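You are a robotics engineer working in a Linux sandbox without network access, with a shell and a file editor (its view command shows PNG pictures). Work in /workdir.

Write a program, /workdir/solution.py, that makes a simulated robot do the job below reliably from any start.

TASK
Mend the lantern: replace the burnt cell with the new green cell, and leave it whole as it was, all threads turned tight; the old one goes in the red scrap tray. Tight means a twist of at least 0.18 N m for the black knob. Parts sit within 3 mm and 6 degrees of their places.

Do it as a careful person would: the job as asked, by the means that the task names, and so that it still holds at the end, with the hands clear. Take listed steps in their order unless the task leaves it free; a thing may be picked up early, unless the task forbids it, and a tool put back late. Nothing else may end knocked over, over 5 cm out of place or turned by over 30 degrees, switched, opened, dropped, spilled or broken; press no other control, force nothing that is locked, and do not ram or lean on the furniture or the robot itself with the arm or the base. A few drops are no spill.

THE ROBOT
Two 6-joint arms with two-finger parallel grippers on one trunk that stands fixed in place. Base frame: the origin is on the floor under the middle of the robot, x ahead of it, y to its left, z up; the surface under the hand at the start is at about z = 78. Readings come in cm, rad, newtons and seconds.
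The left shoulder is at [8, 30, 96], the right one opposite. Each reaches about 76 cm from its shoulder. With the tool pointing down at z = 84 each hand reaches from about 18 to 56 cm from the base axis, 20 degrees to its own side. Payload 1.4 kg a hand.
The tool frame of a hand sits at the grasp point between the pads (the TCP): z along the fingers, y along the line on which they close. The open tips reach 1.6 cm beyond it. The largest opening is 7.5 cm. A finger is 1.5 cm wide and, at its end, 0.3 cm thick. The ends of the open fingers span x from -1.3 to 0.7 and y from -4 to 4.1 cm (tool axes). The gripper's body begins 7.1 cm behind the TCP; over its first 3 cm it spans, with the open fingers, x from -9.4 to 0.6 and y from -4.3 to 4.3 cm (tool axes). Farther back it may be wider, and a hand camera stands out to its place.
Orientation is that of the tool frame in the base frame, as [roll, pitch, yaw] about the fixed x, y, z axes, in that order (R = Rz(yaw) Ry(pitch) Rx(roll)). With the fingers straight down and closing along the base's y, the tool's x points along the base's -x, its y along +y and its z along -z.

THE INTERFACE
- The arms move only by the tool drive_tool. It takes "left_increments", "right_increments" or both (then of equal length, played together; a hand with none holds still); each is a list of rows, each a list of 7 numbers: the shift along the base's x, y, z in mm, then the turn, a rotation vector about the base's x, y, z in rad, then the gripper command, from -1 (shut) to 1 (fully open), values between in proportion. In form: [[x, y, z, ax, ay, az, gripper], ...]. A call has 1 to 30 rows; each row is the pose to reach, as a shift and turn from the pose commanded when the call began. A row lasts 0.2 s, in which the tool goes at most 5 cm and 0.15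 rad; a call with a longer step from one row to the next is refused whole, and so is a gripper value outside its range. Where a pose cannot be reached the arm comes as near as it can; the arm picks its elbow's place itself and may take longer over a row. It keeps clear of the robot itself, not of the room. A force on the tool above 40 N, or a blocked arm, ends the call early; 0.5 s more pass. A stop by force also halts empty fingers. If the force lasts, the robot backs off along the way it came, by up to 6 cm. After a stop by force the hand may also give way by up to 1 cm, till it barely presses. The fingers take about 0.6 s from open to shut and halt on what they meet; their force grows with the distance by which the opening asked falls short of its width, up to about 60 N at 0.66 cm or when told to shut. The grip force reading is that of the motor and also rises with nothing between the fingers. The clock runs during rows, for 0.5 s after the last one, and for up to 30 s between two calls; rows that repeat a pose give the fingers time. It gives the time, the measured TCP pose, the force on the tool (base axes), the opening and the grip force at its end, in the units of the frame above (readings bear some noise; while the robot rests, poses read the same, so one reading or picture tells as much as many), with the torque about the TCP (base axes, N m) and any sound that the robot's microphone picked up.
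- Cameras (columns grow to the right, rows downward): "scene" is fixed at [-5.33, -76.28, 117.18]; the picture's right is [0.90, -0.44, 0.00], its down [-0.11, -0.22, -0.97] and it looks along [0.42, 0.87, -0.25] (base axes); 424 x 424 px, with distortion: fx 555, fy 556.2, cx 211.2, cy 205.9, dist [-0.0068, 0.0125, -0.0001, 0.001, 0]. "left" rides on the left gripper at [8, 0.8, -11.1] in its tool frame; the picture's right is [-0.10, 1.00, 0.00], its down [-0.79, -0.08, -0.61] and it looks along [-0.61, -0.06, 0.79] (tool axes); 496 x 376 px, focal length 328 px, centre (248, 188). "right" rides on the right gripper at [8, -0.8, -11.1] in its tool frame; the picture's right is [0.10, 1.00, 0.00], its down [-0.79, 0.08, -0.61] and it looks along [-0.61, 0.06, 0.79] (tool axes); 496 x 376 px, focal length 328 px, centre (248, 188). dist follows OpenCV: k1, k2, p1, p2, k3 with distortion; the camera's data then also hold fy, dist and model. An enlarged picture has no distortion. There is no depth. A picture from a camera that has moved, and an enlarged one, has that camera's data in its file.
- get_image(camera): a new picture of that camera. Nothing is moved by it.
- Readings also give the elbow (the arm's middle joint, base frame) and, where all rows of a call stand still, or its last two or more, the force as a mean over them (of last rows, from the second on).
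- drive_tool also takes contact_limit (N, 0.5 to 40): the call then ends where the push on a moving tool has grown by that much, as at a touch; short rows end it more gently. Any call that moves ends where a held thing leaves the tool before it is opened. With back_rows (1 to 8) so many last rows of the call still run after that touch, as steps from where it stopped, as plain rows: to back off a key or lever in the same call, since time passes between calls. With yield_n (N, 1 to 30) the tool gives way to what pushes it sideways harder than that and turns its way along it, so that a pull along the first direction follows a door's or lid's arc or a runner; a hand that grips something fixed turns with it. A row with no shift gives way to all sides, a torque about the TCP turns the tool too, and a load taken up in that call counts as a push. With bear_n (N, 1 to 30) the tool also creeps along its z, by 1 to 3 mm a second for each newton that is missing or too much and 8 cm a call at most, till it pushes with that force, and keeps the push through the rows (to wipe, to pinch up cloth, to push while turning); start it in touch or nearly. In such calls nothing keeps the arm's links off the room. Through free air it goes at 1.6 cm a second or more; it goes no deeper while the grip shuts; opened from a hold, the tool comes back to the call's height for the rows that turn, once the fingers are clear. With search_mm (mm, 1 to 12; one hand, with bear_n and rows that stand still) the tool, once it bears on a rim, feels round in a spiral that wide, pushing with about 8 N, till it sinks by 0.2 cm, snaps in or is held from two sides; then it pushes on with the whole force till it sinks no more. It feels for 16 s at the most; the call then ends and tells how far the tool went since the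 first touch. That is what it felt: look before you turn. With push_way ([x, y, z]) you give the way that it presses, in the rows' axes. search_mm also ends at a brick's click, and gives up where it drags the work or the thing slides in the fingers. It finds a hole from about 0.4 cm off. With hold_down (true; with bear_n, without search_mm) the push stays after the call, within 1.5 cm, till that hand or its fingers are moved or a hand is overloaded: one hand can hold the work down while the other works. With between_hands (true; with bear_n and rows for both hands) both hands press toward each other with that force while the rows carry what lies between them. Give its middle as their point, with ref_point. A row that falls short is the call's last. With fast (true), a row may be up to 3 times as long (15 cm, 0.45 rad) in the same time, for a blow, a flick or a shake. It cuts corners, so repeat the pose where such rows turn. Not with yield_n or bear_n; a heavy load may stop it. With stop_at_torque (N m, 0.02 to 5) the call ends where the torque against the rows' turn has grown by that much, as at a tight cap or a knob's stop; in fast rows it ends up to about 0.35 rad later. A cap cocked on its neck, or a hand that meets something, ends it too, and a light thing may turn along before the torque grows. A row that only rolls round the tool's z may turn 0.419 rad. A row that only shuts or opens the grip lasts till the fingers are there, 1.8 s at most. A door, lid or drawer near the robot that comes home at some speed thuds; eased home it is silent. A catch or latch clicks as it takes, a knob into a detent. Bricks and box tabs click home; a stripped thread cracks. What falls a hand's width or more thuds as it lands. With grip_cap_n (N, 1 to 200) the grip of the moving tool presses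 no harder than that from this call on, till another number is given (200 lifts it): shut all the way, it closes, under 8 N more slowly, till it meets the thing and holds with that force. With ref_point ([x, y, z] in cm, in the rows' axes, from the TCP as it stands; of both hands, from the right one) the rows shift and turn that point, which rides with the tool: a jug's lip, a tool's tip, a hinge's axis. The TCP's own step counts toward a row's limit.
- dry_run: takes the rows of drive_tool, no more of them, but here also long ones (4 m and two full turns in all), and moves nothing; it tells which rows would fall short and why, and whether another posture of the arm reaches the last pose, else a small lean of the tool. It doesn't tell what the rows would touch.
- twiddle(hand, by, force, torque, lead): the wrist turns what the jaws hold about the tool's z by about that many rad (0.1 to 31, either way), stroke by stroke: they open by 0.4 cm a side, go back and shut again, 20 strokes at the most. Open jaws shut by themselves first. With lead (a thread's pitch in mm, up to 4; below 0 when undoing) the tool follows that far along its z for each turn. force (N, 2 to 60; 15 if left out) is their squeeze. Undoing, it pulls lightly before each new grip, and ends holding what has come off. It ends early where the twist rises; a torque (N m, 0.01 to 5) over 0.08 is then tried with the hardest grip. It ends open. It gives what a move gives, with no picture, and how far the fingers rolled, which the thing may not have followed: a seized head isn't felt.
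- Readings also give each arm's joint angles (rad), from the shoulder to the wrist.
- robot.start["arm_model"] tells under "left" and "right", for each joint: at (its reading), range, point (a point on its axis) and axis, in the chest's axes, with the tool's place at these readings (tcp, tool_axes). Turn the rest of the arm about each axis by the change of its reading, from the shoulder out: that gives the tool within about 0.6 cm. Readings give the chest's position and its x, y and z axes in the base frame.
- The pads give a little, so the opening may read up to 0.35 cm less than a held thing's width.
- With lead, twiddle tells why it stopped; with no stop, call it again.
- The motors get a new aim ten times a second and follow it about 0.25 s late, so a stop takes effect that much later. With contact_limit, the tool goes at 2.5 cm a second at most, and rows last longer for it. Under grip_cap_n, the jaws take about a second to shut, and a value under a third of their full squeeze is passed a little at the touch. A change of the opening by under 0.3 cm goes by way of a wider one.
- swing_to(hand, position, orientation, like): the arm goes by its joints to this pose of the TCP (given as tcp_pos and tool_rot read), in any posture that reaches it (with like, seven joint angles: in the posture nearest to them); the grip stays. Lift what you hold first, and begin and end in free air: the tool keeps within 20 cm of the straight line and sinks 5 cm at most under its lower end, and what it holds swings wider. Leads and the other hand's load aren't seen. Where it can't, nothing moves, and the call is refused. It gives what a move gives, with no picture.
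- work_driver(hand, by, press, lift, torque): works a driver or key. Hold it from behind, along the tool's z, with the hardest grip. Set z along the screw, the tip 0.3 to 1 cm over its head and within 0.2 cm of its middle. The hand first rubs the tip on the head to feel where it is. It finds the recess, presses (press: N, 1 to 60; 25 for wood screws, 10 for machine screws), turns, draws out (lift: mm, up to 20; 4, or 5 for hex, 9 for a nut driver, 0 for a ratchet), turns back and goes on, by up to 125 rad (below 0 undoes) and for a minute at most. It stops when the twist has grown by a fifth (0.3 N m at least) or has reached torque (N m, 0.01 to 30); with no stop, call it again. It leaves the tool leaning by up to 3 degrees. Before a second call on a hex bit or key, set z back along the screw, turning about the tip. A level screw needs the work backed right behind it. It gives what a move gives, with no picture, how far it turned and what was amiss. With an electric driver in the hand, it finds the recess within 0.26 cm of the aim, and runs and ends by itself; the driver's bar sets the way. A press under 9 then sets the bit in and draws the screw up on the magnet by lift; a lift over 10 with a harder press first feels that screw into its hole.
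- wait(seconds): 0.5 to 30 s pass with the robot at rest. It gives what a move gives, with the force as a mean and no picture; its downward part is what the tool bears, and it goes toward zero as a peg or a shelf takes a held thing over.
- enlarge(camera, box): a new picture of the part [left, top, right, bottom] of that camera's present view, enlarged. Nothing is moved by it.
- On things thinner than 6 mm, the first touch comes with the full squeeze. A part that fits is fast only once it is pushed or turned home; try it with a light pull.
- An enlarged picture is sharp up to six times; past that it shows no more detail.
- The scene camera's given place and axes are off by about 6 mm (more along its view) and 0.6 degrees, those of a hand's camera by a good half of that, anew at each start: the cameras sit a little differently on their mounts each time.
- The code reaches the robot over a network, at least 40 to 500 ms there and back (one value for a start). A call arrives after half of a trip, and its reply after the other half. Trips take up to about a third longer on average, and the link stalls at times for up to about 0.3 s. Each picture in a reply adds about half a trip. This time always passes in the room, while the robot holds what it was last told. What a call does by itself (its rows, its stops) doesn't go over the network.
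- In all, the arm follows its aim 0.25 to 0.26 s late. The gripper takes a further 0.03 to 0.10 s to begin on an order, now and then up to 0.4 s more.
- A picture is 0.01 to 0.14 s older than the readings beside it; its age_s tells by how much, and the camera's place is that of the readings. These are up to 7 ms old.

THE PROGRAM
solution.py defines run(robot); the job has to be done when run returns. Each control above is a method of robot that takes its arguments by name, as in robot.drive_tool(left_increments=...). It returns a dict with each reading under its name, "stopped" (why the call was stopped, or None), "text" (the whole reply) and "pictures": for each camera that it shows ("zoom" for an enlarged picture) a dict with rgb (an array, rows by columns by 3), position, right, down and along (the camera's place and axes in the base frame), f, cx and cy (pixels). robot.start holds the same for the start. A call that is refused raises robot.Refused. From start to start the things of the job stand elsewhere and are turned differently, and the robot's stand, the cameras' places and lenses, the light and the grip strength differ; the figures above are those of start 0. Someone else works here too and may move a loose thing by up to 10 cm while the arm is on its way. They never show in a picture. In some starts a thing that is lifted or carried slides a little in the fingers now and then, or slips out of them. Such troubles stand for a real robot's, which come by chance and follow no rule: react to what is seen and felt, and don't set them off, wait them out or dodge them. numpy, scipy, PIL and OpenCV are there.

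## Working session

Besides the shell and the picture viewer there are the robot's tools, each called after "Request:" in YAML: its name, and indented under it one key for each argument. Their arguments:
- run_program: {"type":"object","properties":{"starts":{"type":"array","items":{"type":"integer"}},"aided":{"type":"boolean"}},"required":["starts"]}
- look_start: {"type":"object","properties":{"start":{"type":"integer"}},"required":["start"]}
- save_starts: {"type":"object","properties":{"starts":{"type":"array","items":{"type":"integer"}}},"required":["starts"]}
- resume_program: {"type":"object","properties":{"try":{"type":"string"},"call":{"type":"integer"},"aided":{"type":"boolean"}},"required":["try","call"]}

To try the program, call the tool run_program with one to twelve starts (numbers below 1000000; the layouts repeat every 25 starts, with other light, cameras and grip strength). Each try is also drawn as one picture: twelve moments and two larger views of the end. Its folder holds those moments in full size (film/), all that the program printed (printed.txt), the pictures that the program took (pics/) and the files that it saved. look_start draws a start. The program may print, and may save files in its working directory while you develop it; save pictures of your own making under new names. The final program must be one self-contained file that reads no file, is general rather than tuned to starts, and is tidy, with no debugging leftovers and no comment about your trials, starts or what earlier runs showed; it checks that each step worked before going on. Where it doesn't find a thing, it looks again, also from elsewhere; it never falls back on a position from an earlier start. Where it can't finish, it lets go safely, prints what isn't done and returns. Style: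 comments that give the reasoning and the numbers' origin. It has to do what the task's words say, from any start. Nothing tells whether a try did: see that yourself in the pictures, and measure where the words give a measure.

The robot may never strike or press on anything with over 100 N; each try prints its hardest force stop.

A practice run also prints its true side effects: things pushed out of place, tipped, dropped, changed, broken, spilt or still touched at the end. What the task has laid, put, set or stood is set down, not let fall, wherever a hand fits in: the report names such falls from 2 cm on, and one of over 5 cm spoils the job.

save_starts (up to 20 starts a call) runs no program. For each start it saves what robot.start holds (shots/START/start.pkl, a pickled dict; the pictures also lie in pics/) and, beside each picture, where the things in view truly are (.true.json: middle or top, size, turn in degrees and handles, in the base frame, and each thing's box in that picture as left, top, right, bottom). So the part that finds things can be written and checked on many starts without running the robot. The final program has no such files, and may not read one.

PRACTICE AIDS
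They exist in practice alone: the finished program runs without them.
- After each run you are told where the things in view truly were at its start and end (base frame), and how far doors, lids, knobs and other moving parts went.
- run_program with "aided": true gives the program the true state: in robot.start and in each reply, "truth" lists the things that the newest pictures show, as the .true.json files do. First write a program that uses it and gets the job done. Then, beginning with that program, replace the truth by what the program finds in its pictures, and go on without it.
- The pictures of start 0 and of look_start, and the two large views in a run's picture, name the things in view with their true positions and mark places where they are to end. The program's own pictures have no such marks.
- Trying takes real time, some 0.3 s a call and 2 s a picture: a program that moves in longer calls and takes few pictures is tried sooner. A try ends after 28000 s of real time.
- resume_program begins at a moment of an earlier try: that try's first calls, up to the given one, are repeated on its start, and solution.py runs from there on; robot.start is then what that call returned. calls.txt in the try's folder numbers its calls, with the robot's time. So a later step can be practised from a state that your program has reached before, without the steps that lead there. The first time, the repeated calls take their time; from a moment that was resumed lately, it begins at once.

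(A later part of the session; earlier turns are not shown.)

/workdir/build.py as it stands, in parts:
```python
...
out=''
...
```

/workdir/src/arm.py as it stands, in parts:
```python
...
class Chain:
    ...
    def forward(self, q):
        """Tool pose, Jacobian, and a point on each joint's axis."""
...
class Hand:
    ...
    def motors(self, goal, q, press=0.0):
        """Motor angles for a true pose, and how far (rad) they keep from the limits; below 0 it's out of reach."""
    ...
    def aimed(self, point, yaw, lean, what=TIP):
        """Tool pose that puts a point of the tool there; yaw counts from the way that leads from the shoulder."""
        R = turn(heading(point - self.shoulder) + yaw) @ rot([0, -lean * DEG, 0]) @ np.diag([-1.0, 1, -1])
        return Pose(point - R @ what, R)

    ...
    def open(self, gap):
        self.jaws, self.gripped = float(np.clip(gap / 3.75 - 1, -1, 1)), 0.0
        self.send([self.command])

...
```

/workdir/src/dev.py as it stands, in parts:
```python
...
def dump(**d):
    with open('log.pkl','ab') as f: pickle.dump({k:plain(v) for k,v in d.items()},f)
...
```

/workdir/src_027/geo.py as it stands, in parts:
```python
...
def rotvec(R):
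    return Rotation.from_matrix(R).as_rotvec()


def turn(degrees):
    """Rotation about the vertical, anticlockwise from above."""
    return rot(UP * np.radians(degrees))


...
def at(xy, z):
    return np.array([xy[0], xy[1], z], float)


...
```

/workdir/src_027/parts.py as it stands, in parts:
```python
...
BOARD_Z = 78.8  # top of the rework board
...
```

Request:
run_program:
  starts: [301,303,307,312,316,320,323,302,304,306,311,319]
  aided: true

```text
start 301: the program ran to its end; ended at 671 s after 365 calls; force stops 0; side effects: none; picture: runs/028_start301/film.png
truly, at the start (base frame, cm): green cell middle [36.0, 28.6, 82.0], turned 102.0 degrees; light tower middle [43.5, 25.0, 86.9], turned -90.0 degrees; lantern globe middle [43.5, 25.0, 88.5], turned -90.0 degrees; lantern hat middle [43.5, 25.0, 91.4], turned -90.0 degrees; black knob middle [43.5, 25.0, 93.4], turned -90.0 degrees; red scrap tray top [42.5, -3.5, 79.2], turned -90.0 degrees; battery lead middle [42.5, -35.6, 79.0], turned to -0.0 degrees (shut 0.0, open 110.0); battery lead middle [41.9, -36.1, 78.9], turned to 0.0 degrees (shut 0.0, open 110.0); driver board middle [41.2, -38.2, 78.6], turned to -0.0 degrees (shut 0.0, open 170.0); battery middle [33.8, -38.0, 79.3], turned -4.0 degrees; battery middle [43.7, -40.4, 79.3], turned 174.0 degrees; driver board middle [35.9, -40.0, 78.6], turned to -0.0 degrees (shut 0.0, open 170.0); lantern body middle [43.5, 25.0, 86.2], turned -90.0 degrees; battery lead middle [35.6, -42.1, 78.9], turned to 0.0 degrees (shut 0.0, open 110.0); battery middle [50.1, -38.0, 79.3], turned 3.0 degrees; driver board middle [47.7, -40.2, 78.6], turned to 0.0 degrees (shut 0.0, open 170.0)
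truly, at the end (base frame, cm): green cell middle [36.0, 28.6, 82.0], turned 102.0 degrees; green cell middle [45.0, 24.6, 82.5], turned 169.0 degrees; light tower middle [44.4, 37.9, 82.1], turned -65.0 degrees; lantern globe middle [44.4, 38.0, 83.7], turned -65.0 degrees; lantern hat middle [37.2, 12.5, 79.9], turned -107.0 degrees; black knob middle [34.6, 41.0, 79.6], turned -45.0 degrees; burnt cell middle [44.1, -4.1, 82.4], turned 142.0 degrees; red scrap tray top [42.5, -3.5, 79.2], turned -90.0 degrees; battery middle [33.8, -38.0, 79.3], turned -4.0 degrees; driver board middle [35.9, -40.0, 78.6], turned to -0.0 degrees (shut 0.0, open 170.0); lantern body middle [43.6, 24.9, 86.2], turned 169.0 degrees; driver board middle [33.2, -49.8, 78.6], turned to -0.0 degrees (shut 0.0, open 170.0); grey rework board middle [42.5, 25.0, 79.5], turned -90.0 degrees; driver board middle [41.2, -38.2, 78.6], turned to -0.0 degrees (shut 0.0, open 170.0); battery middle [35.9, -51.6, 79.3], turned -173.0 degrees; battery middle [43.7, -40.4, 79.3], turned 174.0 degrees
truly, parts that move: battery lead turns from 0 (shut) to 110 (open) degrees: -0 at the start, -0 to -0 on the way, -0 at the end; battery lead turns from 0 (shut) to 110 (open) degrees: 0 at the start, 0 to 0 on the way, 0 at the end; driver board turns from 0 (shut) to 170 (open) degrees: -0 at the start, -0 to -0 on the way, -0 at the end; driver board turns from 0 (shut) to 170 (open) degrees: -0 at the start, -0 to -0 on the way, -0 at the end; battery lead turns from 0 (shut) to 110 (open) degrees: 0 at the start, 0 to 0 on the way, 0 at the end; driver board turns from 0 (shut) to 170 (open) degrees: 0 at the start, 0 to 0 on the way, 0 at the end; battery lead turns from 0 (shut) to 110 (open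) degrees: -0 at the start, -0 to -0 on the way, -0 at the end; driver board turns from 0 (shut) to 170 (open) degrees: -0 at the start, -0 to -0 on the way, -0 at the end
Gave up: the arm was stopped: out of reach. Not done: put in the new cell, turn the lantern back, put on the light tower, put on the hat, screw the knob tight, stand the lantern as it stood, take the hand away.

start 303: the program ran to its end; ended at 1175 s after 594 calls; force stops 0; side effects: none; picture: runs/028_start303/film.png
truly, at the start (base frame, cm): green cell middle [41.2, 13.2, 82.0], turned -117.0 degrees; light tower middle [38.5, 20.0, 86.9], turned -90.0 degrees; lantern globe middle [38.5, 20.0, 88.5], turned -90.0 degrees; lantern hat middle [38.5, 20.0, 91.4], turned -90.0 degrees; black knob middle [38.5, 20.0, 93.4], turned -90.0 degrees; red scrap tray top [36.6, -4.4, 79.2], turned 15.0 degrees; lantern body middle [38.5, 20.0, 86.2], turned -90.0 degrees; battery lead middle [38.4, -40.8, 79.1], turned to 0.0 degrees (shut 0.0, open 110.0); battery lead middle [37.5, -40.6, 79.0], turned to -0.0 degrees (shut 0.0, open 110.0); grey rework board middle [37.5, 20.0, 79.5], turned -90.0 degrees; battery lead middle [38.8, -41.6, 79.3], turned to 0.0 degrees (shut 0.0, open 110.0); battery lead middle [36.9, -41.1, 78.9], turned to 0.0 degrees (shut 0.0, open 110.0); battery middle [45.1, -43.0, 79.3], turned 3.0 degrees; driver board middle [36.2, -43.2, 78.6], turned to -0.0 degrees (shut 0.0, open 170.0); battery middle [38.7, -45.4, 79.3], turned 174.0 degrees; driver board middle [42.7, -45.2, 78.6], turned to 0.0 degrees (shut 0.0, open 170.0)
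truly, at the end (base frame, cm): light tower middle [38.6, 20.2, 86.9], turned -46.0 degrees; lantern globe middle [38.6, 20.2, 88.5], turned -47.0 degrees; lantern hat middle [38.6, 20.2, 91.4], turned -51.0 degrees; black knob middle [38.6, 20.3, 93.4], turned -96.0 degrees; burnt cell middle [36.7, -5.7, 82.4], turned 132.0 degrees; red scrap tray top [36.6, -4.4, 79.2], turned 15.0 degrees; battery middle [28.8, -43.0, 79.3], turned -4.0 degrees; driver board middle [30.9, -45.0, 78.6], turned to -0.0 degrees (shut 0.0, open 170.0); lantern body middle [38.6, 20.3, 86.2], turned -97.0 degrees; driver board middle [36.2, -43.2, 78.6], turned to -0.0 degrees (shut 0.0, open 170.0); grey rework board middle [37.5, 20.0, 79.5], turned -90.0 degrees; battery middle [38.7, -45.4, 79.3], turned 174.0 degrees; driver board middle [28.2, -54.8, 78.6], turned to -0.0 degrees (shut 0.0, open 170.0); battery middle [30.9, -56.6, 79.3], turned -173.0 degrees; battery middle [36.3, -54.2, 79.3], turned 9.0 degrees; driver board middle [42.7, -45.2, 78.6], turned to 0.0 degrees (shut 0.0, open 170.0)
truly, parts that move: battery lead turns from 0 (shut) to 110 (open) degrees: 0 at the start, 0 to 0 on the way, 0 at the end; battery lead turns from 0 (shut) to 110 (open) degrees: -0 at the start, -0 to -0 on the way, -0 at the end; battery lead turns from 0 (shut) to 110 (open) degrees: 0 at the start, 0 to 0 on the way, 0 at the end; battery lead turns from 0 (shut) to 110 (open) degrees: 0 at the start, 0 to 0 on the way, 0 at the end; driver board turns from 0 (shut) to 170 (open) degrees: -0 at the start, -0 to -0 on the way, -0 at the end; driver board turns from 0 (shut) to 170 (open) degrees: 0 at the start, 0 to 0 on the way, 0 at the end; driver board turns from 0 (shut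) to 170 (open) degrees: -0 at the start, -0 to -0 on the way, -0 at the end; driver board turns from 0 (shut) to 170 (open) degrees: -0 at the start, -0 to -0 on the way, -0 at the end
The lantern is mended.

start 307: the program ran to its end; ended at 1303 s after 741 calls; force stops 0; side effects: none; picture: runs/028_start307/film.png
truly, at the start (base frame, cm): green cell middle [40.6, 35.3, 82.0], turned -167.0 degrees; light tower middle [43.5, 25.0, 86.9], turned -90.0 degrees; lantern globe middle [43.5, 25.0, 88.5], turned -90.0 degrees; lantern hat middle [43.5, 25.0, 91.4], turned -90.0 degrees; black knob middle [43.5, 25.0, 93.4], turned -90.0 degrees; red scrap tray top [46.3, 1.6, 79.2], turned 127.0 degrees; battery lead middle [42.5, -35.6, 79.0], turned to -0.0 degrees (shut 0.0, open 110.0); battery lead middle [41.9, -36.1, 78.9], turned to 0.0 degrees (shut 0.0, open 110.0); battery lead middle [43.4, -35.8, 79.1], turned to 0.0 degrees (shut 0.0, open 110.0); battery lead middle [43.8, -36.6, 79.3], turned to 0.0 degrees (shut 0.0, open 110.0); driver board middle [41.2, -38.2, 78.6], turned to -0.0 degrees (shut 0.0, open 170.0); battery middle [33.8, -38.0, 79.3], turned -4.0 degrees; battery middle [43.7, -40.4, 79.3], turned 174.0 degrees; driver board middle [35.9, -40.0, 78.6], turned to -0.0 degrees (shut 0.0, open 170.0); lantern body middle [43.5, 25.0, 86.2], turned -90.0 degrees; battery middle [50.1, -38.0, 79.3], turned 3.0 degrees
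truly, at the end (base frame, cm): light tower middle [43.3, 25.7, 86.9], turned -136.0 degrees; lantern globe middle [43.4, 25.7, 88.5], turned -136.0 degrees; lantern hat middle [43.4, 25.7, 91.4], turned -68.0 degrees; black knob middle [43.3, 25.6, 93.4], turned -118.0 degrees; burnt cell middle [47.3, 0.7, 82.4], turned 141.0 degrees; red scrap tray top [46.3, 1.6, 79.2], turned 127.0 degrees; battery middle [33.8, -38.0, 79.3], turned -4.0 degrees; driver board middle [35.9, -40.0, 78.6], turned to -0.0 degrees (shut 0.0, open 170.0); lantern body middle [43.3, 25.6, 86.2], turned -97.0 degrees; driver board middle [33.2, -49.8, 78.6], turned to -0.0 degrees (shut 0.0, open 170.0); grey rework board middle [42.5, 25.0, 79.5], turned -90.0 degrees; driver board middle [41.2, -38.2, 78.6], turned to -0.0 degrees (shut 0.0, open 170.0); battery middle [35.9, -51.6, 79.3], turned -173.0 degrees; battery middle [43.7, -40.4, 79.3], turned 174.0 degrees; battery middle [41.3, -49.2, 79.3], turned 9.0 degrees; driver board middle [47.7, -40.2, 78.6], turned to 0.0 degrees (shut 0.0, open 170.0)
truly, parts that move: battery lead turns from 0 (shut) to 110 (open) degrees: -0 at the start, -0 to -0 on the way, -0 at the end; battery lead turns from 0 (shut) to 110 (open) degrees: 0 at the start, 0 to 0 on the way, 0 at the end; battery lead turns from 0 (shut) to 110 (open) degrees: 0 at the start, 0 to 0 on the way, 0 at the end; battery lead turns from 0 (shut) to 110 (open) degrees: 0 at the start, 0 to 0 on the way, 0 at the end; driver board turns from 0 (shut) to 170 (open) degrees: -0 at the start, -0 to -0 on the way, -0 at the end; driver board turns from 0 (shut) to 170 (open) degrees: -0 at the start, -0 to -0 on the way, -0 at the end; driver board turns from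 0 (shut) to 170 (open) degrees: -0 at the start, -0 to -0 on the way, -0 at the end; battery lead turns from 0 (shut) to 110 (open) degrees: 0 at the start, 0 to 0 on the way, 0 at the end
The lantern is mended.

start 312: the program ran to its end; ended at 1228 s after 725 calls; force stops 0; side effects: none; picture: runs/028_start312/film.png
truly, at the start (base frame, cm): green cell middle [49.7, 12.6, 82.0], turned -73.0 degrees; light tower middle [43.5, 25.0, 86.9], turned -90.0 degrees; lantern globe middle [43.5, 25.0, 88.5], turned -90.0 degrees; lantern hat middle [43.5, 25.0, 91.4], turned -90.0 degrees; black knob middle [43.5, 25.0, 93.4], turned -90.0 degrees; battery lead middle [42.5, -35.6, 79.0], turned to -0.0 degrees (shut 0.0, open 110.0); battery lead middle [41.9, -36.1, 78.9], turned to 0.0 degrees (shut 0.0, open 110.0); battery lead middle [43.4, -35.8, 79.1], turned to 0.0 degrees (shut 0.0, open 110.0); battery lead middle [43.8, -36.6, 79.3], turned to 0.0 degrees (shut 0.0, open 110.0); driver board middle [41.2, -38.2, 78.6], turned to -0.0 degrees (shut 0.0, open 170.0); battery middle [33.8, -38.0, 79.3], turned -4.0 degrees; battery middle [43.7, -40.4, 79.3], turned 174.0 degrees; driver board middle [35.9, -40.0, 78.6], turned to -0.0 degrees (shut 0.0, open 170.0); lantern body middle [43.5, 25.0, 86.2], turned -90.0 degrees; battery middle [50.1, -38.0, 79.3], turned 3.0 degrees; driver board middle [47.7, -40.2, 78.6], turned to 0.0 degrees (shut 0.0, open 170.0)
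truly, at the end (base frame, cm): light tower middle [43.2, 24.9, 86.9], turned -93.0 degrees; lantern globe middle [43.2, 25.0, 88.5], turned -104.0 degrees; lantern hat middle [43.2, 25.0, 91.4], turned -115.0 degrees; black knob middle [43.2, 24.9, 93.4], turned -108.0 degrees; burnt cell middle [43.3, -4.6, 82.4], turned 133.0 degrees; battery middle [33.8, -38.0, 79.3], turned -4.0 degrees; driver board middle [35.9, -40.0, 78.6], turned to -0.0 degrees (shut 0.0, open 170.0); lantern body middle [43.2, 24.9, 86.2], turned -89.0 degrees; driver board middle [33.2, -49.8, 78.6], turned to -0.0 degrees (shut 0.0, open 170.0); driver board middle [41.2, -38.2, 78.6], turned to -0.0 degrees (shut 0.0, open 170.0); grey rework board middle [42.5, 25.0, 79.5], turned -90.0 degrees; battery middle [35.9, -51.6, 79.3], turned -173.0 degrees; battery middle [43.7, -40.4, 79.3], turned 174.0 degrees; battery middle [41.3, -49.2, 79.3], turned 9.0 degrees; driver board middle [47.7, -40.2, 78.6], turned to 0.0 degrees (shut 0.0, open 170.0); battery tray middle [46.5, -45.0, 79.1], turned -90.0 degrees
truly, parts that move: battery lead turns from 0 (shut) to 110 (open) degrees: -0 at the start, -0 to -0 on the way, -0 at the end; battery lead turns from 0 (shut) to 110 (open) degrees: 0 at the start, 0 to 0 on the way, 0 at the end; battery lead turns from 0 (shut) to 110 (open) degrees: 0 at the start, 0 to 0 on the way, 0 at the end; battery lead turns from 0 (shut) to 110 (open) degrees: 0 at the start, 0 to 0 on the way, 0 at the end; driver board turns from 0 (shut) to 170 (open) degrees: -0 at the start, -0 to -0 on the way, -0 at the end; driver board turns from 0 (shut) to 170 (open) degrees: -0 at the start, -0 to -0 on the way, -0 at the end; driver board turns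 from 0 (shut) to 170 (open) degrees: 0 at the start, 0 to 0 on the way, 0 at the end; driver board turns from 0 (shut) to 170 (open) degrees: -0 at the start, -0 to -0 on the way, -0 at the end
The lantern is mended.

start 316: the program ran to its end; ended at 1264 s after 690 calls; force stops 0; side effects: none; picture: runs/028_start316/film.png
truly, at the start (base frame, cm): green cell middle [35.5, -14.6, 82.0], turned -72.0 degrees; light tower middle [43.5, 5.0, 86.9], turned -90.0 degrees; lantern globe middle [43.5, 5.0, 88.5], turned -90.0 degrees; lantern hat middle [43.5, 5.0, 91.4], turned -90.0 degrees; black knob middle [43.5, 5.0, 93.4], turned -90.0 degrees; red scrap tray top [42.5, -23.5, 79.2], turned -90.0 degrees; red scrap tray middle [42.5, -23.5, 80.5], turned -90.0 degrees; lantern body middle [43.5, 5.0, 86.2], turned -90.0 degrees; grey rework board middle [42.5, 5.0, 79.5], turned -90.0 degrees; lantern leaflet middle [67.5, 5.0, 91.3], turned -90.0 degrees; air hose middle [83.3, -36.6, 91.3]
truly, at the end (base frame, cm): light tower middle [43.6, 5.1, 86.9], turned -60.0 degrees; lantern globe middle [43.6, 5.1, 88.5], turned -60.0 degrees; lantern hat middle [43.6, 5.1, 91.4], turned -99.0 degrees; black knob middle [43.5, 5.1, 93.4], turned -89.0 degrees; burnt cell middle [43.4, -24.7, 82.4], turned 121.0 degrees; red scrap tray top [42.5, -23.5, 79.2], turned -90.0 degrees; red scrap tray middle [42.5, -23.5, 80.5], turned -90.0 degrees; battery middle [33.8, -58.0, 79.3], turned -4.0 degrees; driver board middle [35.9, -60.0, 78.6], turned to -0.0 degrees (shut 0.0, open 170.0); driver board middle [41.2, -58.2, 78.6], turned to -0.0 degrees (shut 0.0, open 170.0); lantern body middle [43.5, 5.1, 86.2], turned -90.0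 degrees; grey rework board middle [42.5, 5.0, 79.5], turned -90.0 degrees; battery middle [43.7, -60.4, 79.3], turned 174.0 degrees; battery middle [50.1, -58.0, 79.3], turned 3.0 degrees; driver board middle [47.7, -60.2, 78.6], turned to 0.0 degrees (shut 0.0, open 170.0); driver board middle [33.2, -69.8, 78.6], turned to -0.0 degrees (shut 0.0, open 170.0)
truly, parts that move: driver board turns from 0 (shut) to 170 (open) degrees: 0 at the start, 0 to 0 on the way, 0 at the end; green press button slides from 0 (shut) to 5 (open) mm: -0 at the start, -0 to -0 on the way, -0 at the end; driver board turns from 0 (shut) to 170 (open) degrees: -0 at the start, -0 to -0 on the way, -0 at the end; driver board turns from 0 (shut) to 170 (open) degrees: -0 at the start, -0 to -0 on the way, -0 at the end; driver board turns from 0 (shut) to 170 (open) degrees: 0 at the start, 0 to 0 on the way, 0 at the end; driver board turns from 0 (shut) to 170 (open) degrees: -0 at the start, -0 to -0 on the way, -0 at the end
The lantern is mended.

start 320: the program ran to its end; ended at 1415 s after 760 calls; force stops 0; side effects: none; picture: runs/028_start320/film.png
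truly, at the start (base frame, cm): green cell middle [55.5, -7.4, 82.0], turned 13.0 degrees; light tower middle [48.5, 10.0, 86.9], turned -90.0 degrees; lantern globe middle [48.5, 10.0, 88.5], turned -90.0 degrees; lantern hat middle [48.5, 10.0, 91.4], turned -90.0 degrees; black knob middle [48.5, 10.0, 93.4], turned -90.0 degrees; red scrap tray top [47.5, -18.5, 79.2], turned -90.0 degrees; red scrap tray middle [47.5, -18.5, 80.5], turned -90.0 degrees; lantern body middle [48.5, 10.0, 86.2], turned -90.0 degrees; grey rework board middle [47.5, 10.0, 79.5], turned -90.0 degrees; battery middle [38.8, -53.0, 79.3], turned -4.0 degrees; battery middle [48.7, -55.4, 79.3], turned 174.0 degrees; battery middle [55.1, -53.0, 79.3], turned 3.0 degrees; battery middle [59.7, -53.0, 79.3], turned 6.0 degrees; lantern leaflet middle [71.2, 17.7, 91.3], turned -91.0 degrees; battery tray middle [51.5, -60.0, 79.1], turned -90.0 degrees; driver board middle [62.6, -54.8, 78.6], turned to -0.0 degrees (shut 0.0, open 170.0)
truly, at the end (base frame, cm): light tower middle [48.0, 10.0, 86.9], turned -91.0 degrees; lantern globe middle [48.0, 10.1, 88.5], turned -91.0 degrees; lantern hat middle [48.0, 10.0, 91.4], turned -111.0 degrees; black knob middle [48.0, 10.0, 93.4], turned -91.0 degrees; burnt cell middle [48.9, -19.2, 82.4], turned 133.0 degrees; red scrap tray top [47.5, -18.5, 79.2], turned -90.0 degrees; battery middle [38.8, -53.0, 79.3], turned -4.0 degrees; driver board middle [40.9, -55.0, 78.6], turned to -0.0 degrees (shut 0.0, open 170.0); driver board middle [46.2, -53.2, 78.6], turned to -0.0 degrees (shut 0.0, open 170.0); lantern body middle [48.0, 10.0, 86.2], turned -90.0 degrees; red scrap tray middle [47.5, -18.5, 80.5], turned -90.0 degrees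; grey rework board middle [47.5, 10.0, 79.5], turned -90.0 degrees; battery middle [48.7, -55.4, 79.3], turned 174.0 degrees; driver board middle [38.2, -64.8, 78.6], turned to -0.0 degrees (shut 0.0, open 170.0); battery middle [40.9, -66.6, 79.3], turned -173.0 degrees; driver board middle [52.7, -55.2, 78.6], turned to 0.0 degrees (shut 0.0, open 170.0)
truly, parts that move: driver board turns from 0 (shut) to 170 (open) degrees: -0 at the start, -0 to -0 on the way, 0 at the end; green press button slides from 0 (shut) to 5 (open) mm: -0 at the start, -0 to -0 on the way, -0 at the end; driver board turns from 0 (shut) to 170 (open) degrees: -0 at the start, -0 to -0 on the way, -0 at the end; driver board turns from 0 (shut) to 170 (open) degrees: -0 at the start, -0 to -0 on the way, -0 at the end; driver board turns from 0 (shut) to 170 (open) degrees: 0 at the start, 0 to 0 on the way, 0 at the end; driver board turns from 0 (shut) to 170 (open) degrees: -0 at the start, -0 to -0 on the way, -0 at the end
The lantern is mended.

start 323: the program ran to its end; ended at 1176 s after 608 calls; force stops 0; side effects: none; picture: runs/028_start323/film.png
truly, at the start (base frame, cm): green cell middle [53.0, 8.2, 82.0], turned -29.0 degrees; light tower middle [48.5, 15.0, 86.9], turned -90.0 degrees; lantern globe middle [48.5, 15.0, 88.5], turned -90.0 degrees; lantern hat middle [48.5, 15.0, 91.4], turned -90.0 degrees; black knob middle [48.5, 15.0, 93.4], turned -90.0 degrees; red scrap tray top [50.4, -9.0, 79.2], turned -167.0 degrees; lantern body middle [48.5, 15.0, 86.2], turned -90.0 degrees; battery lead middle [47.5, -45.6, 79.0], turned to -0.0 degrees (shut 0.0, open 110.0); grey rework board middle [47.5, 15.0, 79.5], turned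 -90.0 degrees; battery lead middle [46.9, -46.1, 78.9], turned to 0.0 degrees (shut 0.0, open 110.0); battery middle [38.8, -48.0, 79.3], turned -4.0 degrees; battery lead middle [48.8, -46.6, 79.3], turned to 0.0 degrees (shut 0.0, open 110.0); driver board middle [46.2, -48.2, 78.6], turned to -0.0 degrees (shut 0.0, open 170.0); battery middle [48.7, -50.4, 79.3], turned 174.0 degrees; battery middle [55.1, -48.0, 79.3], turned 3.0 degrees; red scrap tray middle [50.4, -9.0, 80.5], turned -167.0 degrees
truly, at the end (base frame, cm): light tower middle [48.6, 15.1, 86.9], turned -65.0 degrees; lantern globe middle [48.6, 15.1, 88.5], turned -65.0 degrees; lantern hat middle [48.6, 15.1, 91.4], turned -88.0 degrees; black knob middle [48.6, 15.0, 93.4], turned -22.0 degrees; burnt cell middle [51.2, -10.1, 82.4], turned 137.0 degrees; red scrap tray top [50.4, -9.0, 79.2], turned -166.0 degrees; battery middle [38.8, -48.0, 79.3], turned -4.0 degrees; driver board middle [40.9, -50.0, 78.6], turned to -0.0 degrees (shut 0.0, open 170.0); lantern body middle [48.6, 15.0, 86.2], turned -89.0 degrees; driver board middle [46.2, -48.2, 78.6], turned to -0.0 degrees (shut 0.0, open 170.0); grey rework board middle [47.5, 15.0, 79.5], turned -90.0 degrees; driver board middle [38.2, -59.8, 78.6], turned to -0.0 degrees (shut 0.0, open 170.0); battery middle [48.7, -50.4, 79.3], turned 174.0 degrees; battery middle [40.9, -61.6, 79.3], turned -173.0 degrees; battery middle [46.3, -59.2, 79.3], turned 9.0 degrees; driver board middle [52.7, -50.2, 78.6], turned to 0.0 degrees (shut 0.0, open 170.0)
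truly, parts that move: battery lead turns from 0 (shut) to 110 (open) degrees: -0 at the start, -0 to -0 on the way, -0 at the end; battery lead turns from 0 (shut) to 110 (open) degrees: 0 at the start, 0 to 0 on the way, 0 at the end; battery lead turns from 0 (shut) to 110 (open) degrees: 0 at the start, 0 to 0 on the way, 0 at the end; driver board turns from 0 (shut) to 170 (open) degrees: -0 at the start, -0 to -0 on the way, -0 at the end; driver board turns from 0 (shut) to 170 (open) degrees: -0 at the start, -0 to -0 on the way, -0 at the end; driver board turns from 0 (shut) to 170 (open) degrees: 0 at the start, 0 to 0 on the way, 0 at the end; driver board turns from 0 (shut) to 170 (open) degrees: -0 at the start, -0 to -0 on the way, -0 at the end; green press button slides from 0 (shut) to 5 (open) mm: -0 at the start, -0 to -0 on the way, -0 at the end
The lantern is mended.

start 302: the program ran to its end; ended at 1431 s after 773 calls; force stops 0; side effects: none; picture: runs/028_start302/film.png
truly, at the start (base frame, cm): green cell middle [45.7, 10.3, 82.0], turned 165.0 degrees; light tower middle [48.5, 20.0, 86.9], turned -90.0 degrees; lantern globe middle [48.5, 20.0, 88.5], turned -90.0 degrees; lantern hat middle [48.5, 20.0, 91.4], turned -90.0 degrees; black knob middle [48.5, 20.0, 93.4], turned -90.0 degrees; red scrap tray top [47.5, -8.5, 79.2], turned -90.0 degrees; battery middle [38.8, -43.0, 79.3], turned -4.0 degrees; lantern body middle [48.5, 20.0, 86.2], turned -90.0 degrees; battery lead middle [47.5, -40.6, 79.0], turned to -0.0 degrees (shut 0.0, open 110.0); battery lead middle [46.9, -41.1, 78.9], turned to 0.0 degrees (shut 0.0, open 110.0); battery lead middle [48.4, -40.8, 79.1], turned to 0.0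 degrees (shut 0.0, open 110.0); grey rework board middle [47.5, 20.0, 79.5], turned -90.0 degrees; battery lead middle [48.8, -41.6, 79.3], turned to 0.0 degrees (shut 0.0, open 110.0); driver board middle [46.2, -43.2, 78.6], turned to -0.0 degrees (shut 0.0, open 170.0); driver board middle [40.9, -45.0, 78.6], turned to -0.0 degrees (shut 0.0, open 170.0); battery middle [48.7, -45.4, 79.3], turned 174.0 degrees
truly, at the end (base frame, cm): light tower middle [48.1, 20.0, 86.9], turned -52.0 degrees; lantern globe middle [48.1, 20.1, 88.5], turned -54.0 degrees; lantern hat middle [48.1, 20.1, 91.4], turned -67.0 degrees; black knob middle [48.1, 20.0, 93.4], turned -100.0 degrees; burnt cell middle [47.9, -10.1, 82.4], turned 135.0 degrees; red scrap tray top [47.5, -8.5, 79.2], turned -90.0 degrees; battery middle [38.8, -43.0, 79.3], turned -4.0 degrees; driver board middle [40.9, -45.0, 78.6], turned to -0.0 degrees (shut 0.0, open 170.0); lantern body middle [48.1, 20.0, 86.2], turned -89.0 degrees; driver board middle [38.2, -54.8, 78.6], turned to -0.0 degrees (shut 0.0, open 170.0); driver board middle [46.2, -43.2, 78.6], turned to -0.0 degrees (shut 0.0, open 170.0); grey rework board middle [47.5, 20.0, 79.5], turned -90.0 degrees; battery middle [40.9, -56.6, 79.3], turned -173.0 degrees; battery middle [48.7, -45.4, 79.3], turned 174.0 degrees; battery middle [46.3, -54.2, 79.3], turned 9.0 degrees; driver board middle [52.7, -45.2, 78.6], turned to 0.0 degrees (shut 0.0, open 170.0)
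truly, parts that move: battery lead turns from 0 (shut) to 110 (open) degrees: -0 at the start, -0 to -0 on the way, -0 at the end; battery lead turns from 0 (shut) to 110 (open) degrees: 0 at the start, 0 to 0 on the way, 0 at the end; battery lead turns from 0 (shut) to 110 (open) degrees: 0 at the start, 0 to 0 on the way, 0 at the end; battery lead turns from 0 (shut) to 110 (open) degrees: 0 at the start, 0 to 0 on the way, 0 at the end; driver board turns from 0 (shut) to 170 (open) degrees: -0 at the start, -0 to -0 on the way, -0 at the end; driver board turns from 0 (shut) to 170 (open) degrees: -0 at the start, -0 to -0 on the way, -0 at the end; driver board turns from 0 (shut) to 170 (open) degrees: -0 at the start, -0 to -0 on the way, -0 at the end; battery lead turns from 0 (shut) to 110 (open) degrees: 0 at the start, 0 to 0 on the way, 0 at the end
The lantern is mended.

start 304: the program ran to its end; ended at 1007 s after 586 calls; force stops 0; side effects: none; picture: runs/028_start304/film.png
truly, at the start (base frame, cm): green cell middle [38.6, 15.9, 82.0], turned 54.0 degrees; light tower middle [48.5, 15.0, 86.9], turned -90.0 degrees; lantern globe middle [48.5, 15.0, 88.5], turned -90.0 degrees; lantern hat middle [48.5, 15.0, 91.4], turned -90.0 degrees; black knob middle [48.5, 15.0, 93.4], turned -90.0 degrees; red scrap tray top [53.6, -4.7, 79.2], turned 77.0 degrees; lantern body middle [48.5, 15.0, 86.2], turned -90.0 degrees; grey rework board middle [47.5, 15.0, 79.5], turned -90.0 degrees; battery lead middle [47.5, -45.6, 79.0], turned to -0.0 degrees (shut 0.0, open 110.0); battery lead middle [46.9, -46.1, 78.9], turned to 0.0 degrees (shut 0.0, open 110.0); battery middle [38.8, -48.0, 79.3], turned -4.0 degrees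; battery lead middle [48.8, -46.6, 79.3], turned to 0.0 degrees (shut 0.0, open 110.0); driver board middle [46.2, -48.2, 78.6], turned to -0.0 degrees (shut 0.0, open 170.0); driver board middle [40.9, -50.0, 78.6], turned to -0.0 degrees (shut 0.0, open 170.0); battery middle [48.7, -50.4, 79.3], turned 174.0 degrees; battery middle [55.1, -48.0, 79.3], turned 3.0 degrees
truly, at the end (base frame, cm): light tower middle [48.3, 14.8, 86.9], turned -88.0 degrees; lantern globe middle [48.2, 14.9, 88.5], turned -91.0 degrees; lantern hat middle [48.2, 14.9, 91.4], turned -88.0 degrees; black knob middle [48.3, 14.8, 93.4], turned -116.0 degrees; burnt cell middle [54.0, -5.3, 82.4], turned 142.0 degrees; red scrap tray top [53.6, -4.7, 79.2], turned 77.0 degrees; battery middle [38.8, -48.0, 79.3], turned -4.0 degrees; driver board middle [40.9, -50.0, 78.6], turned to -0.0 degrees (shut 0.0, open 170.0); lantern body middle [48.3, 14.8, 86.2], turned -90.0 degrees; driver board middle [46.2, -48.2, 78.6], turned to -0.0 degrees (shut 0.0, open 170.0); grey rework board middle [47.5, 15.0, 79.5], turned -90.0 degrees; driver board middle [38.2, -59.8, 78.6], turned to -0.0 degrees (shut 0.0, open 170.0); battery middle [48.7, -50.4, 79.3], turned 174.0 degrees; battery middle [40.9, -61.6, 79.3], turned -173.0 degrees; battery middle [46.3, -59.2, 79.3], turned 9.0 degrees; driver board middle [52.7, -50.2, 78.6], turned to 0.0 degrees (shut 0.0, open 170.0)
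truly, parts that move: battery lead turns from 0 (shut) to 110 (open) degrees: -0 at the start, -0 to -0 on the way, -0 at the end; battery lead turns from 0 (shut) to 110 (open) degrees: 0 at the start, 0 to 0 on the way, 0 at the end; battery lead turns from 0 (shut) to 110 (open) degrees: 0 at the start, 0 to 0 on the way, 0 at the end; driver board turns from 0 (shut) to 170 (open) degrees: -0 at the start, -0 to -0 on the way, -0 at the end; driver board turns from 0 (shut) to 170 (open) degrees: -0 at the start, -0 to -0 on the way, -0 at the end; driver board turns from 0 (shut) to 170 (open) degrees: 0 at the start, 0 to 0 on the way, 0 at the end; driver board turns from 0 (shut) to 170 (open) degrees: -0 at the start, -0 to -0 on the way, -0 at the end; green press button slides from 0 (shut) to 5 (open) mm: -0 at the start, -0 to -0 on the way, -0 at the end
The lantern is mended.

start 306: the program ran to its end; ended at 1393 s after 654 calls; force stops 0; side effects: none; picture: runs/028_start306/film.png
truly, at the start (base frame, cm): green cell middle [51.7, 16.2, 82.0], turned -13.0 degrees; light tower middle [43.5, 25.0, 86.9], turned -90.0 degrees; lantern globe middle [43.5, 25.0, 88.5], turned -90.0 degrees; lantern hat middle [43.5, 25.0, 91.4], turned -90.0 degrees; black knob middle [43.5, 25.0, 93.4], turned -90.0 degrees; battery lead middle [42.5, -35.6, 79.0], turned to -0.0 degrees (shut 0.0, open 110.0); battery lead middle [41.9, -36.1, 78.9], turned to 0.0 degrees (shut 0.0, open 110.0); battery lead middle [43.4, -35.8, 79.1], turned to 0.0 degrees (shut 0.0, open 110.0); battery lead middle [43.8, -36.6, 79.3], turned to 0.0 degrees (shut 0.0, open 110.0); driver board middle [41.2, -38.2, 78.6], turned to -0.0 degrees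 (shut 0.0, open 170.0); battery middle [43.7, -40.4, 79.3], turned 174.0 degrees; driver board middle [35.9, -40.0, 78.6], turned to -0.0 degrees (shut 0.0, open 170.0); lantern body middle [43.5, 25.0, 86.2], turned -90.0 degrees; battery middle [50.1, -38.0, 79.3], turned 3.0 degrees; driver board middle [47.7, -40.2, 78.6], turned to 0.0 degrees (shut 0.0, open 170.0); grey rework board middle [42.5, 25.0, 79.5], turned -90.0 degrees
truly, at the end (base frame, cm): light tower middle [43.3, 25.4, 86.9], turned -93.0 degrees; lantern globe middle [43.3, 25.4, 88.5], turned -93.0 degrees; lantern hat middle [43.4, 25.4, 91.4], turned -110.0 degrees; black knob middle [43.4, 25.4, 93.4], turned -116.0 degrees; burnt cell middle [43.8, -5.0, 82.4], turned 134.0 degrees; red scrap tray top [42.5, -3.5, 79.2], turned -90.0 degrees; battery middle [33.8, -38.0, 79.3], turned -4.0 degrees; driver board middle [35.9, -40.0, 78.6], turned to -0.0 degrees (shut 0.0, open 170.0); lantern body middle [43.4, 25.4, 86.2], turned -95.0 degrees; driver board middle [33.2, -49.8, 78.6], turned to -0.0 degrees (shut 0.0, open 170.0); driver board middle [41.2, -38.2, 78.6], turned to -0.0 degrees (shut 0.0, open 170.0); grey rework board middle [42.5, 25.0, 79.5], turned -90.0 degrees; battery middle [35.9, -51.6, 79.3], turned -173.0 degrees; battery middle [43.7, -40.4, 79.3], turned 174.0 degrees; battery middle [41.3, -49.2, 79.3], turned 9.0 degrees; driver board middle [47.7, -40.2, 78.6], turned to 0.0 degrees (shut 0.0, open 170.0)
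truly, parts that move: battery lead turns from 0 (shut) to 110 (open) degrees: -0 at the start, -0 to -0 on the way, -0 at the end; battery lead turns from 0 (shut) to 110 (open) degrees: 0 at the start, 0 to 0 on the way, 0 at the end; battery lead turns from 0 (shut) to 110 (open) degrees: 0 at the start, 0 to 0 on the way, 0 at the end; battery lead turns from 0 (shut) to 110 (open) degrees: 0 at the start, 0 to 0 on the way, 0 at the end; driver board turns from 0 (shut) to 170 (open) degrees: -0 at the start, -0 to -0 on the way, -0 at the end; driver board turns from 0 (shut) to 170 (open) degrees: -0 at the start, -0 to -0 on the way, -0 at the end; driver board turns from 0 (shut) to 170 (open) degrees: 0 at the start, 0 to 0 on the way, 0 at the end; driver board turns from 0 (shut) to 170 (open) degrees: -0 at the start, -0 to -0 on the way, -0 at the end
The lantern is mended.

start 311: the program ran to its end; ended at 1270 s after 744 calls; force stops 0; side effects: none; picture: runs/028_start311/film.png
truly, at the start (base frame, cm): green cell middle [40.4, -4.4, 82.0], turned 41.0 degrees; light tower middle [48.5, 10.0, 86.9], turned -90.0 degrees; lantern globe middle [48.5, 10.0, 88.5], turned -90.0 degrees; lantern hat middle [48.5, 10.0, 91.4], turned -90.0 degrees; black knob middle [48.5, 10.0, 93.4], turned -90.0 degrees; red scrap tray top [52.1, -12.9, 79.2], turned 53.0 degrees; red scrap tray middle [52.1, -12.9, 80.5], turned 53.0 degrees; lantern body middle [48.5, 10.0, 86.2], turned -90.0 degrees; grey rework board middle [47.5, 10.0, 79.5], turned -90.0 degrees; battery middle [38.8, -53.0, 79.3], turned -4.0 degrees; driver board middle [40.9, -55.0, 78.6], turned to -0.0 degrees (shut 0.0, open 170.0); battery middle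 [48.7, -55.4, 79.3], turned 174.0 degrees; battery middle [59.7, -53.0, 79.3], turned 6.0 degrees; battery tray middle [51.5, -60.0, 79.1], turned -90.0 degrees; driver board middle [62.6, -54.8, 78.6], turned to -0.0 degrees (shut 0.0, open 170.0); green press button middle [74.6, -24.1, 85.7], slid to -0.0 (shut 0.0, open 0.5)
truly, at the end (base frame, cm): light tower middle [48.3, 10.2, 86.9], turned -90.0 degrees; lantern globe middle [48.3, 10.2, 88.5], turned -90.0 degrees; lantern hat middle [48.3, 10.3, 91.4], turned -102.0 degrees; black knob middle [48.3, 10.2, 93.4], turned -24.0 degrees; burnt cell middle [52.5, -13.2, 82.4], turned 145.0 degrees; red scrap tray top [52.1, -12.9, 79.2], turned 53.0 degrees; battery middle [38.8, -53.0, 79.3], turned -4.0 degrees; driver board middle [40.9, -55.0, 78.6], turned to -0.0 degrees (shut 0.0, open 170.0); lantern body middle [48.3, 10.2, 86.2], turned -89.0 degrees; driver board middle [46.2, -53.2, 78.6], turned to -0.0 degrees (shut 0.0, open 170.0); grey rework board middle [47.5, 10.0, 79.5], turned -90.0 degrees; battery middle [48.7, -55.4, 79.3], turned 174.0 degrees; driver board middle [38.2, -64.8, 78.6], turned to -0.0 degrees (shut 0.0, open 170.0); driver board middle [52.7, -55.2, 78.6], turned to 0.0 degrees (shut 0.0, open 170.0); battery middle [40.9, -66.6, 79.3], turned -173.0 degrees; battery middle [55.1, -53.0, 79.3], turned 3.0 degrees
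truly, parts that move: driver board turns from 0 (shut) to 170 (open) degrees: -0 at the start, -0 to -0 on the way, -0 at the end; driver board turns from 0 (shut) to 170 (open) degrees: -0 at the start, -0 to -0 on the way, -0 at the end; green press button slides from 0 (shut) to 5 (open) mm: -0 at the start, -0 to -0 on the way, -0 at the end; driver board turns from 0 (shut) to 170 (open) degrees: -0 at the start, -0 to -0 on the way, -0 at the end; driver board turns from 0 (shut) to 170 (open) degrees: 0 at the start, 0 to 0 on the way, 0 at the end; driver board turns from 0 (shut) to 170 (open) degrees: -0 at the start, -0 to -0 on the way, -0 at the end; driver board turns from 0 (shut) to 170 (open) degrees: -0 at the start, -0 to -0 on the way, -0 at the end
The lantern is mended.

start 319: the program ran to its end; ended at 1277 s after 674 calls; force stops 0; side effects: none; picture: runs/028_start319/film.png
truly, at the start (base frame, cm): green cell middle [48.5, 22.1, 82.0], turned -157.0 degrees; light tower middle [48.5, 15.0, 86.9], turned -90.0 degrees; lantern globe middle [48.5, 15.0, 88.5], turned -90.0 degrees; lantern hat middle [48.5, 15.0, 91.4], turned -90.0 degrees; black knob middle [48.5, 15.0, 93.4], turned -90.0 degrees; red scrap tray top [50.2, -8.9, 79.2], turned -177.0 degrees; lantern body middle [48.5, 15.0, 86.2], turned -90.0 degrees; battery lead middle [47.5, -45.6, 79.0], turned to -0.0 degrees (shut 0.0, open 110.0); battery lead middle [46.9, -46.1, 78.9], turned to 0.0 degrees (shut 0.0, open 110.0); grey rework board middle [47.5, 15.0, 79.5], turned -90.0 degrees; battery lead middle [48.4, -45.8, 79.1], turned to 0.0 degrees (shut 0.0, open 110.0); driver board middle [46.2, -48.2, 78.6], turned to -0.0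 degrees (shut 0.0, open 170.0); red scrap tray middle [50.2, -8.9, 80.5], turned -177.0 degrees; battery middle [55.1, -48.0, 79.3], turned 3.0 degrees; driver board middle [52.7, -50.2, 78.6], turned to 0.0 degrees (shut 0.0, open 170.0); battery tray middle [51.5, -55.0, 79.1], turned -90.0 degrees
truly, at the end (base frame, cm): light tower middle [47.9, 15.1, 86.9], turned -66.0 degrees; lantern globe middle [47.9, 15.1, 88.5], turned -65.0 degrees; lantern hat middle [47.9, 15.1, 91.4], turned -95.0 degrees; black knob middle [47.9, 15.2, 93.4], turned -125.0 degrees; burnt cell middle [50.5, -9.8, 82.4], turned 140.0 degrees; red scrap tray top [50.2, -8.9, 79.2], turned -177.0 degrees; battery middle [38.8, -48.0, 79.3], turned -4.0 degrees; driver board middle [40.9, -50.0, 78.6], turned to -0.0 degrees (shut 0.0, open 170.0); lantern body middle [47.9, 15.2, 86.2], turned -89.0 degrees; driver board middle [46.2, -48.2, 78.6], turned to -0.0 degrees (shut 0.0, open 170.0); grey rework board middle [47.5, 15.0, 79.5], turned -90.0 degrees; driver board middle [38.2, -59.8, 78.6], turned to -0.0 degrees (shut 0.0, open 170.0); battery middle [48.7, -50.4, 79.3], turned 174.0 degrees; battery middle [40.9, -61.6, 79.3], turned -173.0 degrees; battery middle [46.3, -59.2, 79.3], turned 9.0 degrees; driver board middle [52.7, -50.2, 78.6], turned to 0.0 degrees (shut 0.0, open 170.0)
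truly, parts that move: battery lead turns from 0 (shut) to 110 (open) degrees: -0 at the start, -0 to -0 on the way, -0 at the end; battery lead turns from 0 (shut) to 110 (open) degrees: 0 at the start, 0 to 0 on the way, 0 at the end; battery lead turns from 0 (shut) to 110 (open) degrees: 0 at the start, 0 to 0 on the way, 0 at the end; driver board turns from 0 (shut) to 170 (open) degrees: -0 at the start, -0 to -0 on the way, -0 at the end; driver board turns from 0 (shut) to 170 (open) degrees: 0 at the start, 0 to 0 on the way, 0 at the end; driver board turns from 0 (shut) to 170 (open) degrees: -0 at the start, -0 to -0 on the way, -0 at the end; driver board turns from 0 (shut) to 170 (open) degrees: -0 at the start, -0 to -0 on the way, -0 at the end; driver board turns from 0 (shut) to 170 (open) degrees: -0 at the start, -0 to -0 on the way, -0 at the end
The lantern is mended.
```

```bash
cd /workdir; awk '/^STEP 8/,0' runs/028_start301/notes.txt | sed 's/||.*//' | cut -c1-200 | head -42; grep -c TROUBLE runs/028*/notes.txt | sed 's/runs.028_start//; s/.notes.txt//' | tr '\n' ' '
```

```text
STEP 8 load call 315 t 597.6 real 980
  > fetch new cell 30
 %% INJECT move new cell [36.77 28.64 78.76] [32.55 25.25 78.76]
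  < way_in (0, 30) new cell [32.55 25.25 78.76] [30, 36, 42, 48, 54] rise 2245
  > take new cell 0 30
   !! 317 None ["left hand out of reach, approached as far as the arm can: row 10 (row 10: the arm would meet the robot's body; short by 1.3 cm and 0.017 rad)"]
 ## TROUBLE the arm was stopped: out of reach
  > free_hand
   !! 320 None ["left hand out of reach, approached as far as the arm can: row 1 (row 1: the arm would meet the robot's body; short by 1.8 cm and 0.017 rad)"]
 ## TROUBLE the arm was stopped: out of reach
  > free_hand
   !! 323 None ["left hand out of reach, approached as far as the arm can: row 1 (row 1: the arm would meet the robot's body; short by 1.6 cm and 0.017 rad)"]
 ## TROUBLE the arm was stopped: out of reach
  > free_hand
      mv 326 t 611.9 tip [25.72 25.26 15.4 ] err [-0.11 -0.1   1.14] [-0.5 -0.5  0.2] P 0 F [ 1.  2. -3.] Tz -0.06 gap 7.5
      mv 327 t 614.0 tip [25.69 25.3  20.  ] err [-0.11  0.03  0.61] [0.2 1.1 0. ] P 0 F [-1.  1. -2.] Tz -0.03 gap 7.5
  < find_command
  > take_stock -15
      mv 330 t 620.0 tip [33.86 30.2  14.08] err [ 0.17  0.21 -0.36] [-0.2  0.1  0.3] P 0 F [-4. -1. -1.] Tz 0.09 gap 7.5
    fit 331 lantern sp 1.0 share 0.86 foot [43.71 24.87  0.02] tilt [0.  0.1] moved [-0.02  0.01  0.02]
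   = rel  head -98 
  < see_button False  rise 2245
    fit 332 lantern sp 0.2 share 0.84 foot [43.71 24.88  0.04] tilt [0. 0.] moved [-0.   -0.    0.04]
   = rel  head -98 
  < see_cells -90.0 -96.0 2 
  < review_cells None rise 2245
  > fetch new cell 30
  < way_in (0, 30) new cell [32.55 25.25 78.76] [30, 36, 42, 48, 54] rise 2245
  > take new cell 0 30
   !! 334 None ["left hand out of reach, approached as far as the arm can: row 6 (row 6: the arm would meet the robot's body; short by 0.3 cm and 0.017 rad)"]
 ## TROUBLE the arm was stopped: out of reach
  > free_hand
   !! 337 None ["left hand out of reach, approached as far as the arm can: row 1 (row 1: the arm would meet the robot's body; short by 2.0 cm and 0.035 rad)"]
 ## TROUBLE the arm was stopped: out of reach
  > free_hand
   !! 340 None ["left hand out of reach, approached as far as the arm can: row 1 (row 1: the arm would meet the robot's body; short by 2.2 cm and 0.017 rad)"]
 ## TROUBLE the arm was stopped: out of reach
  > free_hand
      mv 343 t 636.4 tip [26.18 26.68 14.95] err [ 0.01 -0.01  0.93] [-0.4 -0.8  0.5] P 0 F [ 0.  0. -3.] Tz -0.03 gap 7.48
      mv 344 t 638.5 tip [26.32 26.66 19.41] err [0.17 0.   0.47] [-0.1  0.7  0.3] P 0 F [-2.  1. -4.] Tz -0.01 gap 7.48
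  < find_command
  > take_stock 45
301:14 302:8 303:3 304:2 306:6 307:7 311:9 312:8 316:5 319:6 320:5 323:2 
```

```bash
cd /workdir && cat > src/ex4.py <<'E'
from job import *
import pickle,re
def run(robot):
    h=Hand(robot,'left',robot.start);out=[]
    for bearing,yaw,lean,z in product((-70,-40,-10,25),(0,50,-50),(5,20,30,42,54),(2,9,20)):
        if yaw and (bearing not in(-40,-10) or lean in(5,54)): continue
        tools=[h.aimed(at(h.shoulder+turn(bearing)@[r,0,0],BOARD_Z+z),yaw,lean) for r in range(36,7,-1)]
        Q=[h.motors(t,h.posture) for t in tools];C=[h.chain.forward(q)[0] for q,_ in Q];o=h.read
        rows=[[*map(float,(c.p-o.p)*10),*map(float,rotvec(c.R@o.R.T)),1.] for c in C]
        try: t=robot.dry_run(left_increments=rows)['text']
        except robot.Refused as e: t='REF '+str(e)
        out.append((bearing,yaw,lean,z,Q,t))
    pickle.dump((out,robot.start['arm_model']['left'],robot.start['chest position'],robot.start['chest axes']),open('dry.pkl','wb'))
    print(out[7][5][:700])
E
python3 build.py geo vision parts arm job ex4
```

```text
(no output)
```

Request:
run_program:
  starts: [301]
  aided: true

```text
start 301: the program ran to its end; ended at 32 s after 96 calls; force stops 0; side effects: none; picture: runs/029_start301/film.png
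truly, at the start (base frame, cm): green cell middle [36.0, 28.6, 82.0], turned 102.0 degrees; light tower middle [43.5, 25.0, 86.9], turned -90.0 degrees; lantern globe middle [43.5, 25.0, 88.5], turned -90.0 degrees; lantern hat middle [43.5, 25.0, 91.4], turned -90.0 degrees; black knob middle [43.5, 25.0, 93.4], turned -90.0 degrees; red scrap tray top [42.5, -3.5, 79.2], turned -90.0 degrees; battery lead middle [42.5, -35.6, 79.0], turned to -0.0 degrees (shut 0.0, open 110.0); battery lead middle [41.9, -36.1, 78.9], turned to 0.0 degrees (shut 0.0, open 110.0); driver board middle [41.2, -38.2, 78.6], turned to -0.0 degrees (shut 0.0, open 170.0); battery middle [33.8, -38.0, 79.3], turned -4.0 degrees; battery middle [43.7, -40.4, 79.3], turned 174.0 degrees; driver board middle [35.9, -40.0, 78.6], turned to -0.0 degrees (shut 0.0, open 170.0); lantern body middle [43.5, 25.0, 86.2], turned -90.0 degrees; battery lead middle [35.6, -42.1, 78.9], turned to 0.0 degrees (shut 0.0, open 110.0); battery middle [50.1, -38.0, 79.3], turned 3.0 degrees; driver board middle [47.7, -40.2, 78.6], turned to 0.0 degrees (shut 0.0, open 170.0)
truly, at the end (base frame, cm): green cell middle [36.0, 28.6, 82.0], turned 102.0 degrees; light tower middle [43.5, 25.0, 86.9], turned -90.0 degrees; lantern globe middle [43.5, 25.0, 88.5], turned -90.0 degrees; lantern hat middle [43.5, 25.0, 91.4], turned -90.0 degrees; black knob middle [43.5, 25.0, 93.4], turned -90.0 degrees; red scrap tray top [42.5, -3.5, 79.2], turned -90.0 degrees; battery lead middle [42.5, -35.6, 79.0], turned to -0.0 degrees (shut 0.0, open 110.0); battery lead middle [41.9, -36.1, 78.9], turned to 0.0 degrees (shut 0.0, open 110.0); driver board middle [41.2, -38.2, 78.6], turned to -0.0 degrees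 (shut 0.0, open 170.0); battery middle [33.8, -38.0, 79.3], turned -4.0 degrees; battery middle [43.7, -40.4, 79.3], turned 174.0 degrees; driver board middle [35.9, -40.0, 78.6], turned to -0.0 degrees (shut 0.0, open 170.0); lantern body middle [43.5, 25.0, 86.2], turned -90.0 degrees; battery lead middle [35.6, -42.1, 78.9], turned to 0.0 degrees (shut 0.0, open 110.0); battery middle [50.1, -38.0, 79.3], turned 3.0 degrees; driver board middle [47.7, -40.2, 78.6], turned to 0.0 degrees (shut 0.0, open 170.0)
truly, parts that move: battery lead turns from 0 (shut) to 110 (open) degrees: -0 at the start, -0 to -0 on the way, -0 at the end; battery lead turns from 0 (shut) to 110 (open) degrees: 0 at the start, 0 to 0 on the way, 0 at the end; driver board turns from 0 (shut) to 170 (open) degrees: -0 at the start, -0 to -0 on the way, -0 at the end; driver board turns from 0 (shut) to 170 (open) degrees: -0 at the start, -0 to -0 on the way, -0 at the end; battery lead turns from 0 (shut) to 110 (open) degrees: 0 at the start, 0 to 0 on the way, 0 at the end; driver board turns from 0 (shut) to 170 (open) degrees: 0 at the start, 0 to 0 on the way, 0 at the end
left hand would fall short: row 16, 17, 18, 19, 20, 21, 22, 23, 24, 25, 26, 27, 28, 29 (row 16: the arm would meet the robot's body; short by 1.0 cm and 0.0 rad; no clear posture reaches the last pose from here)
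```

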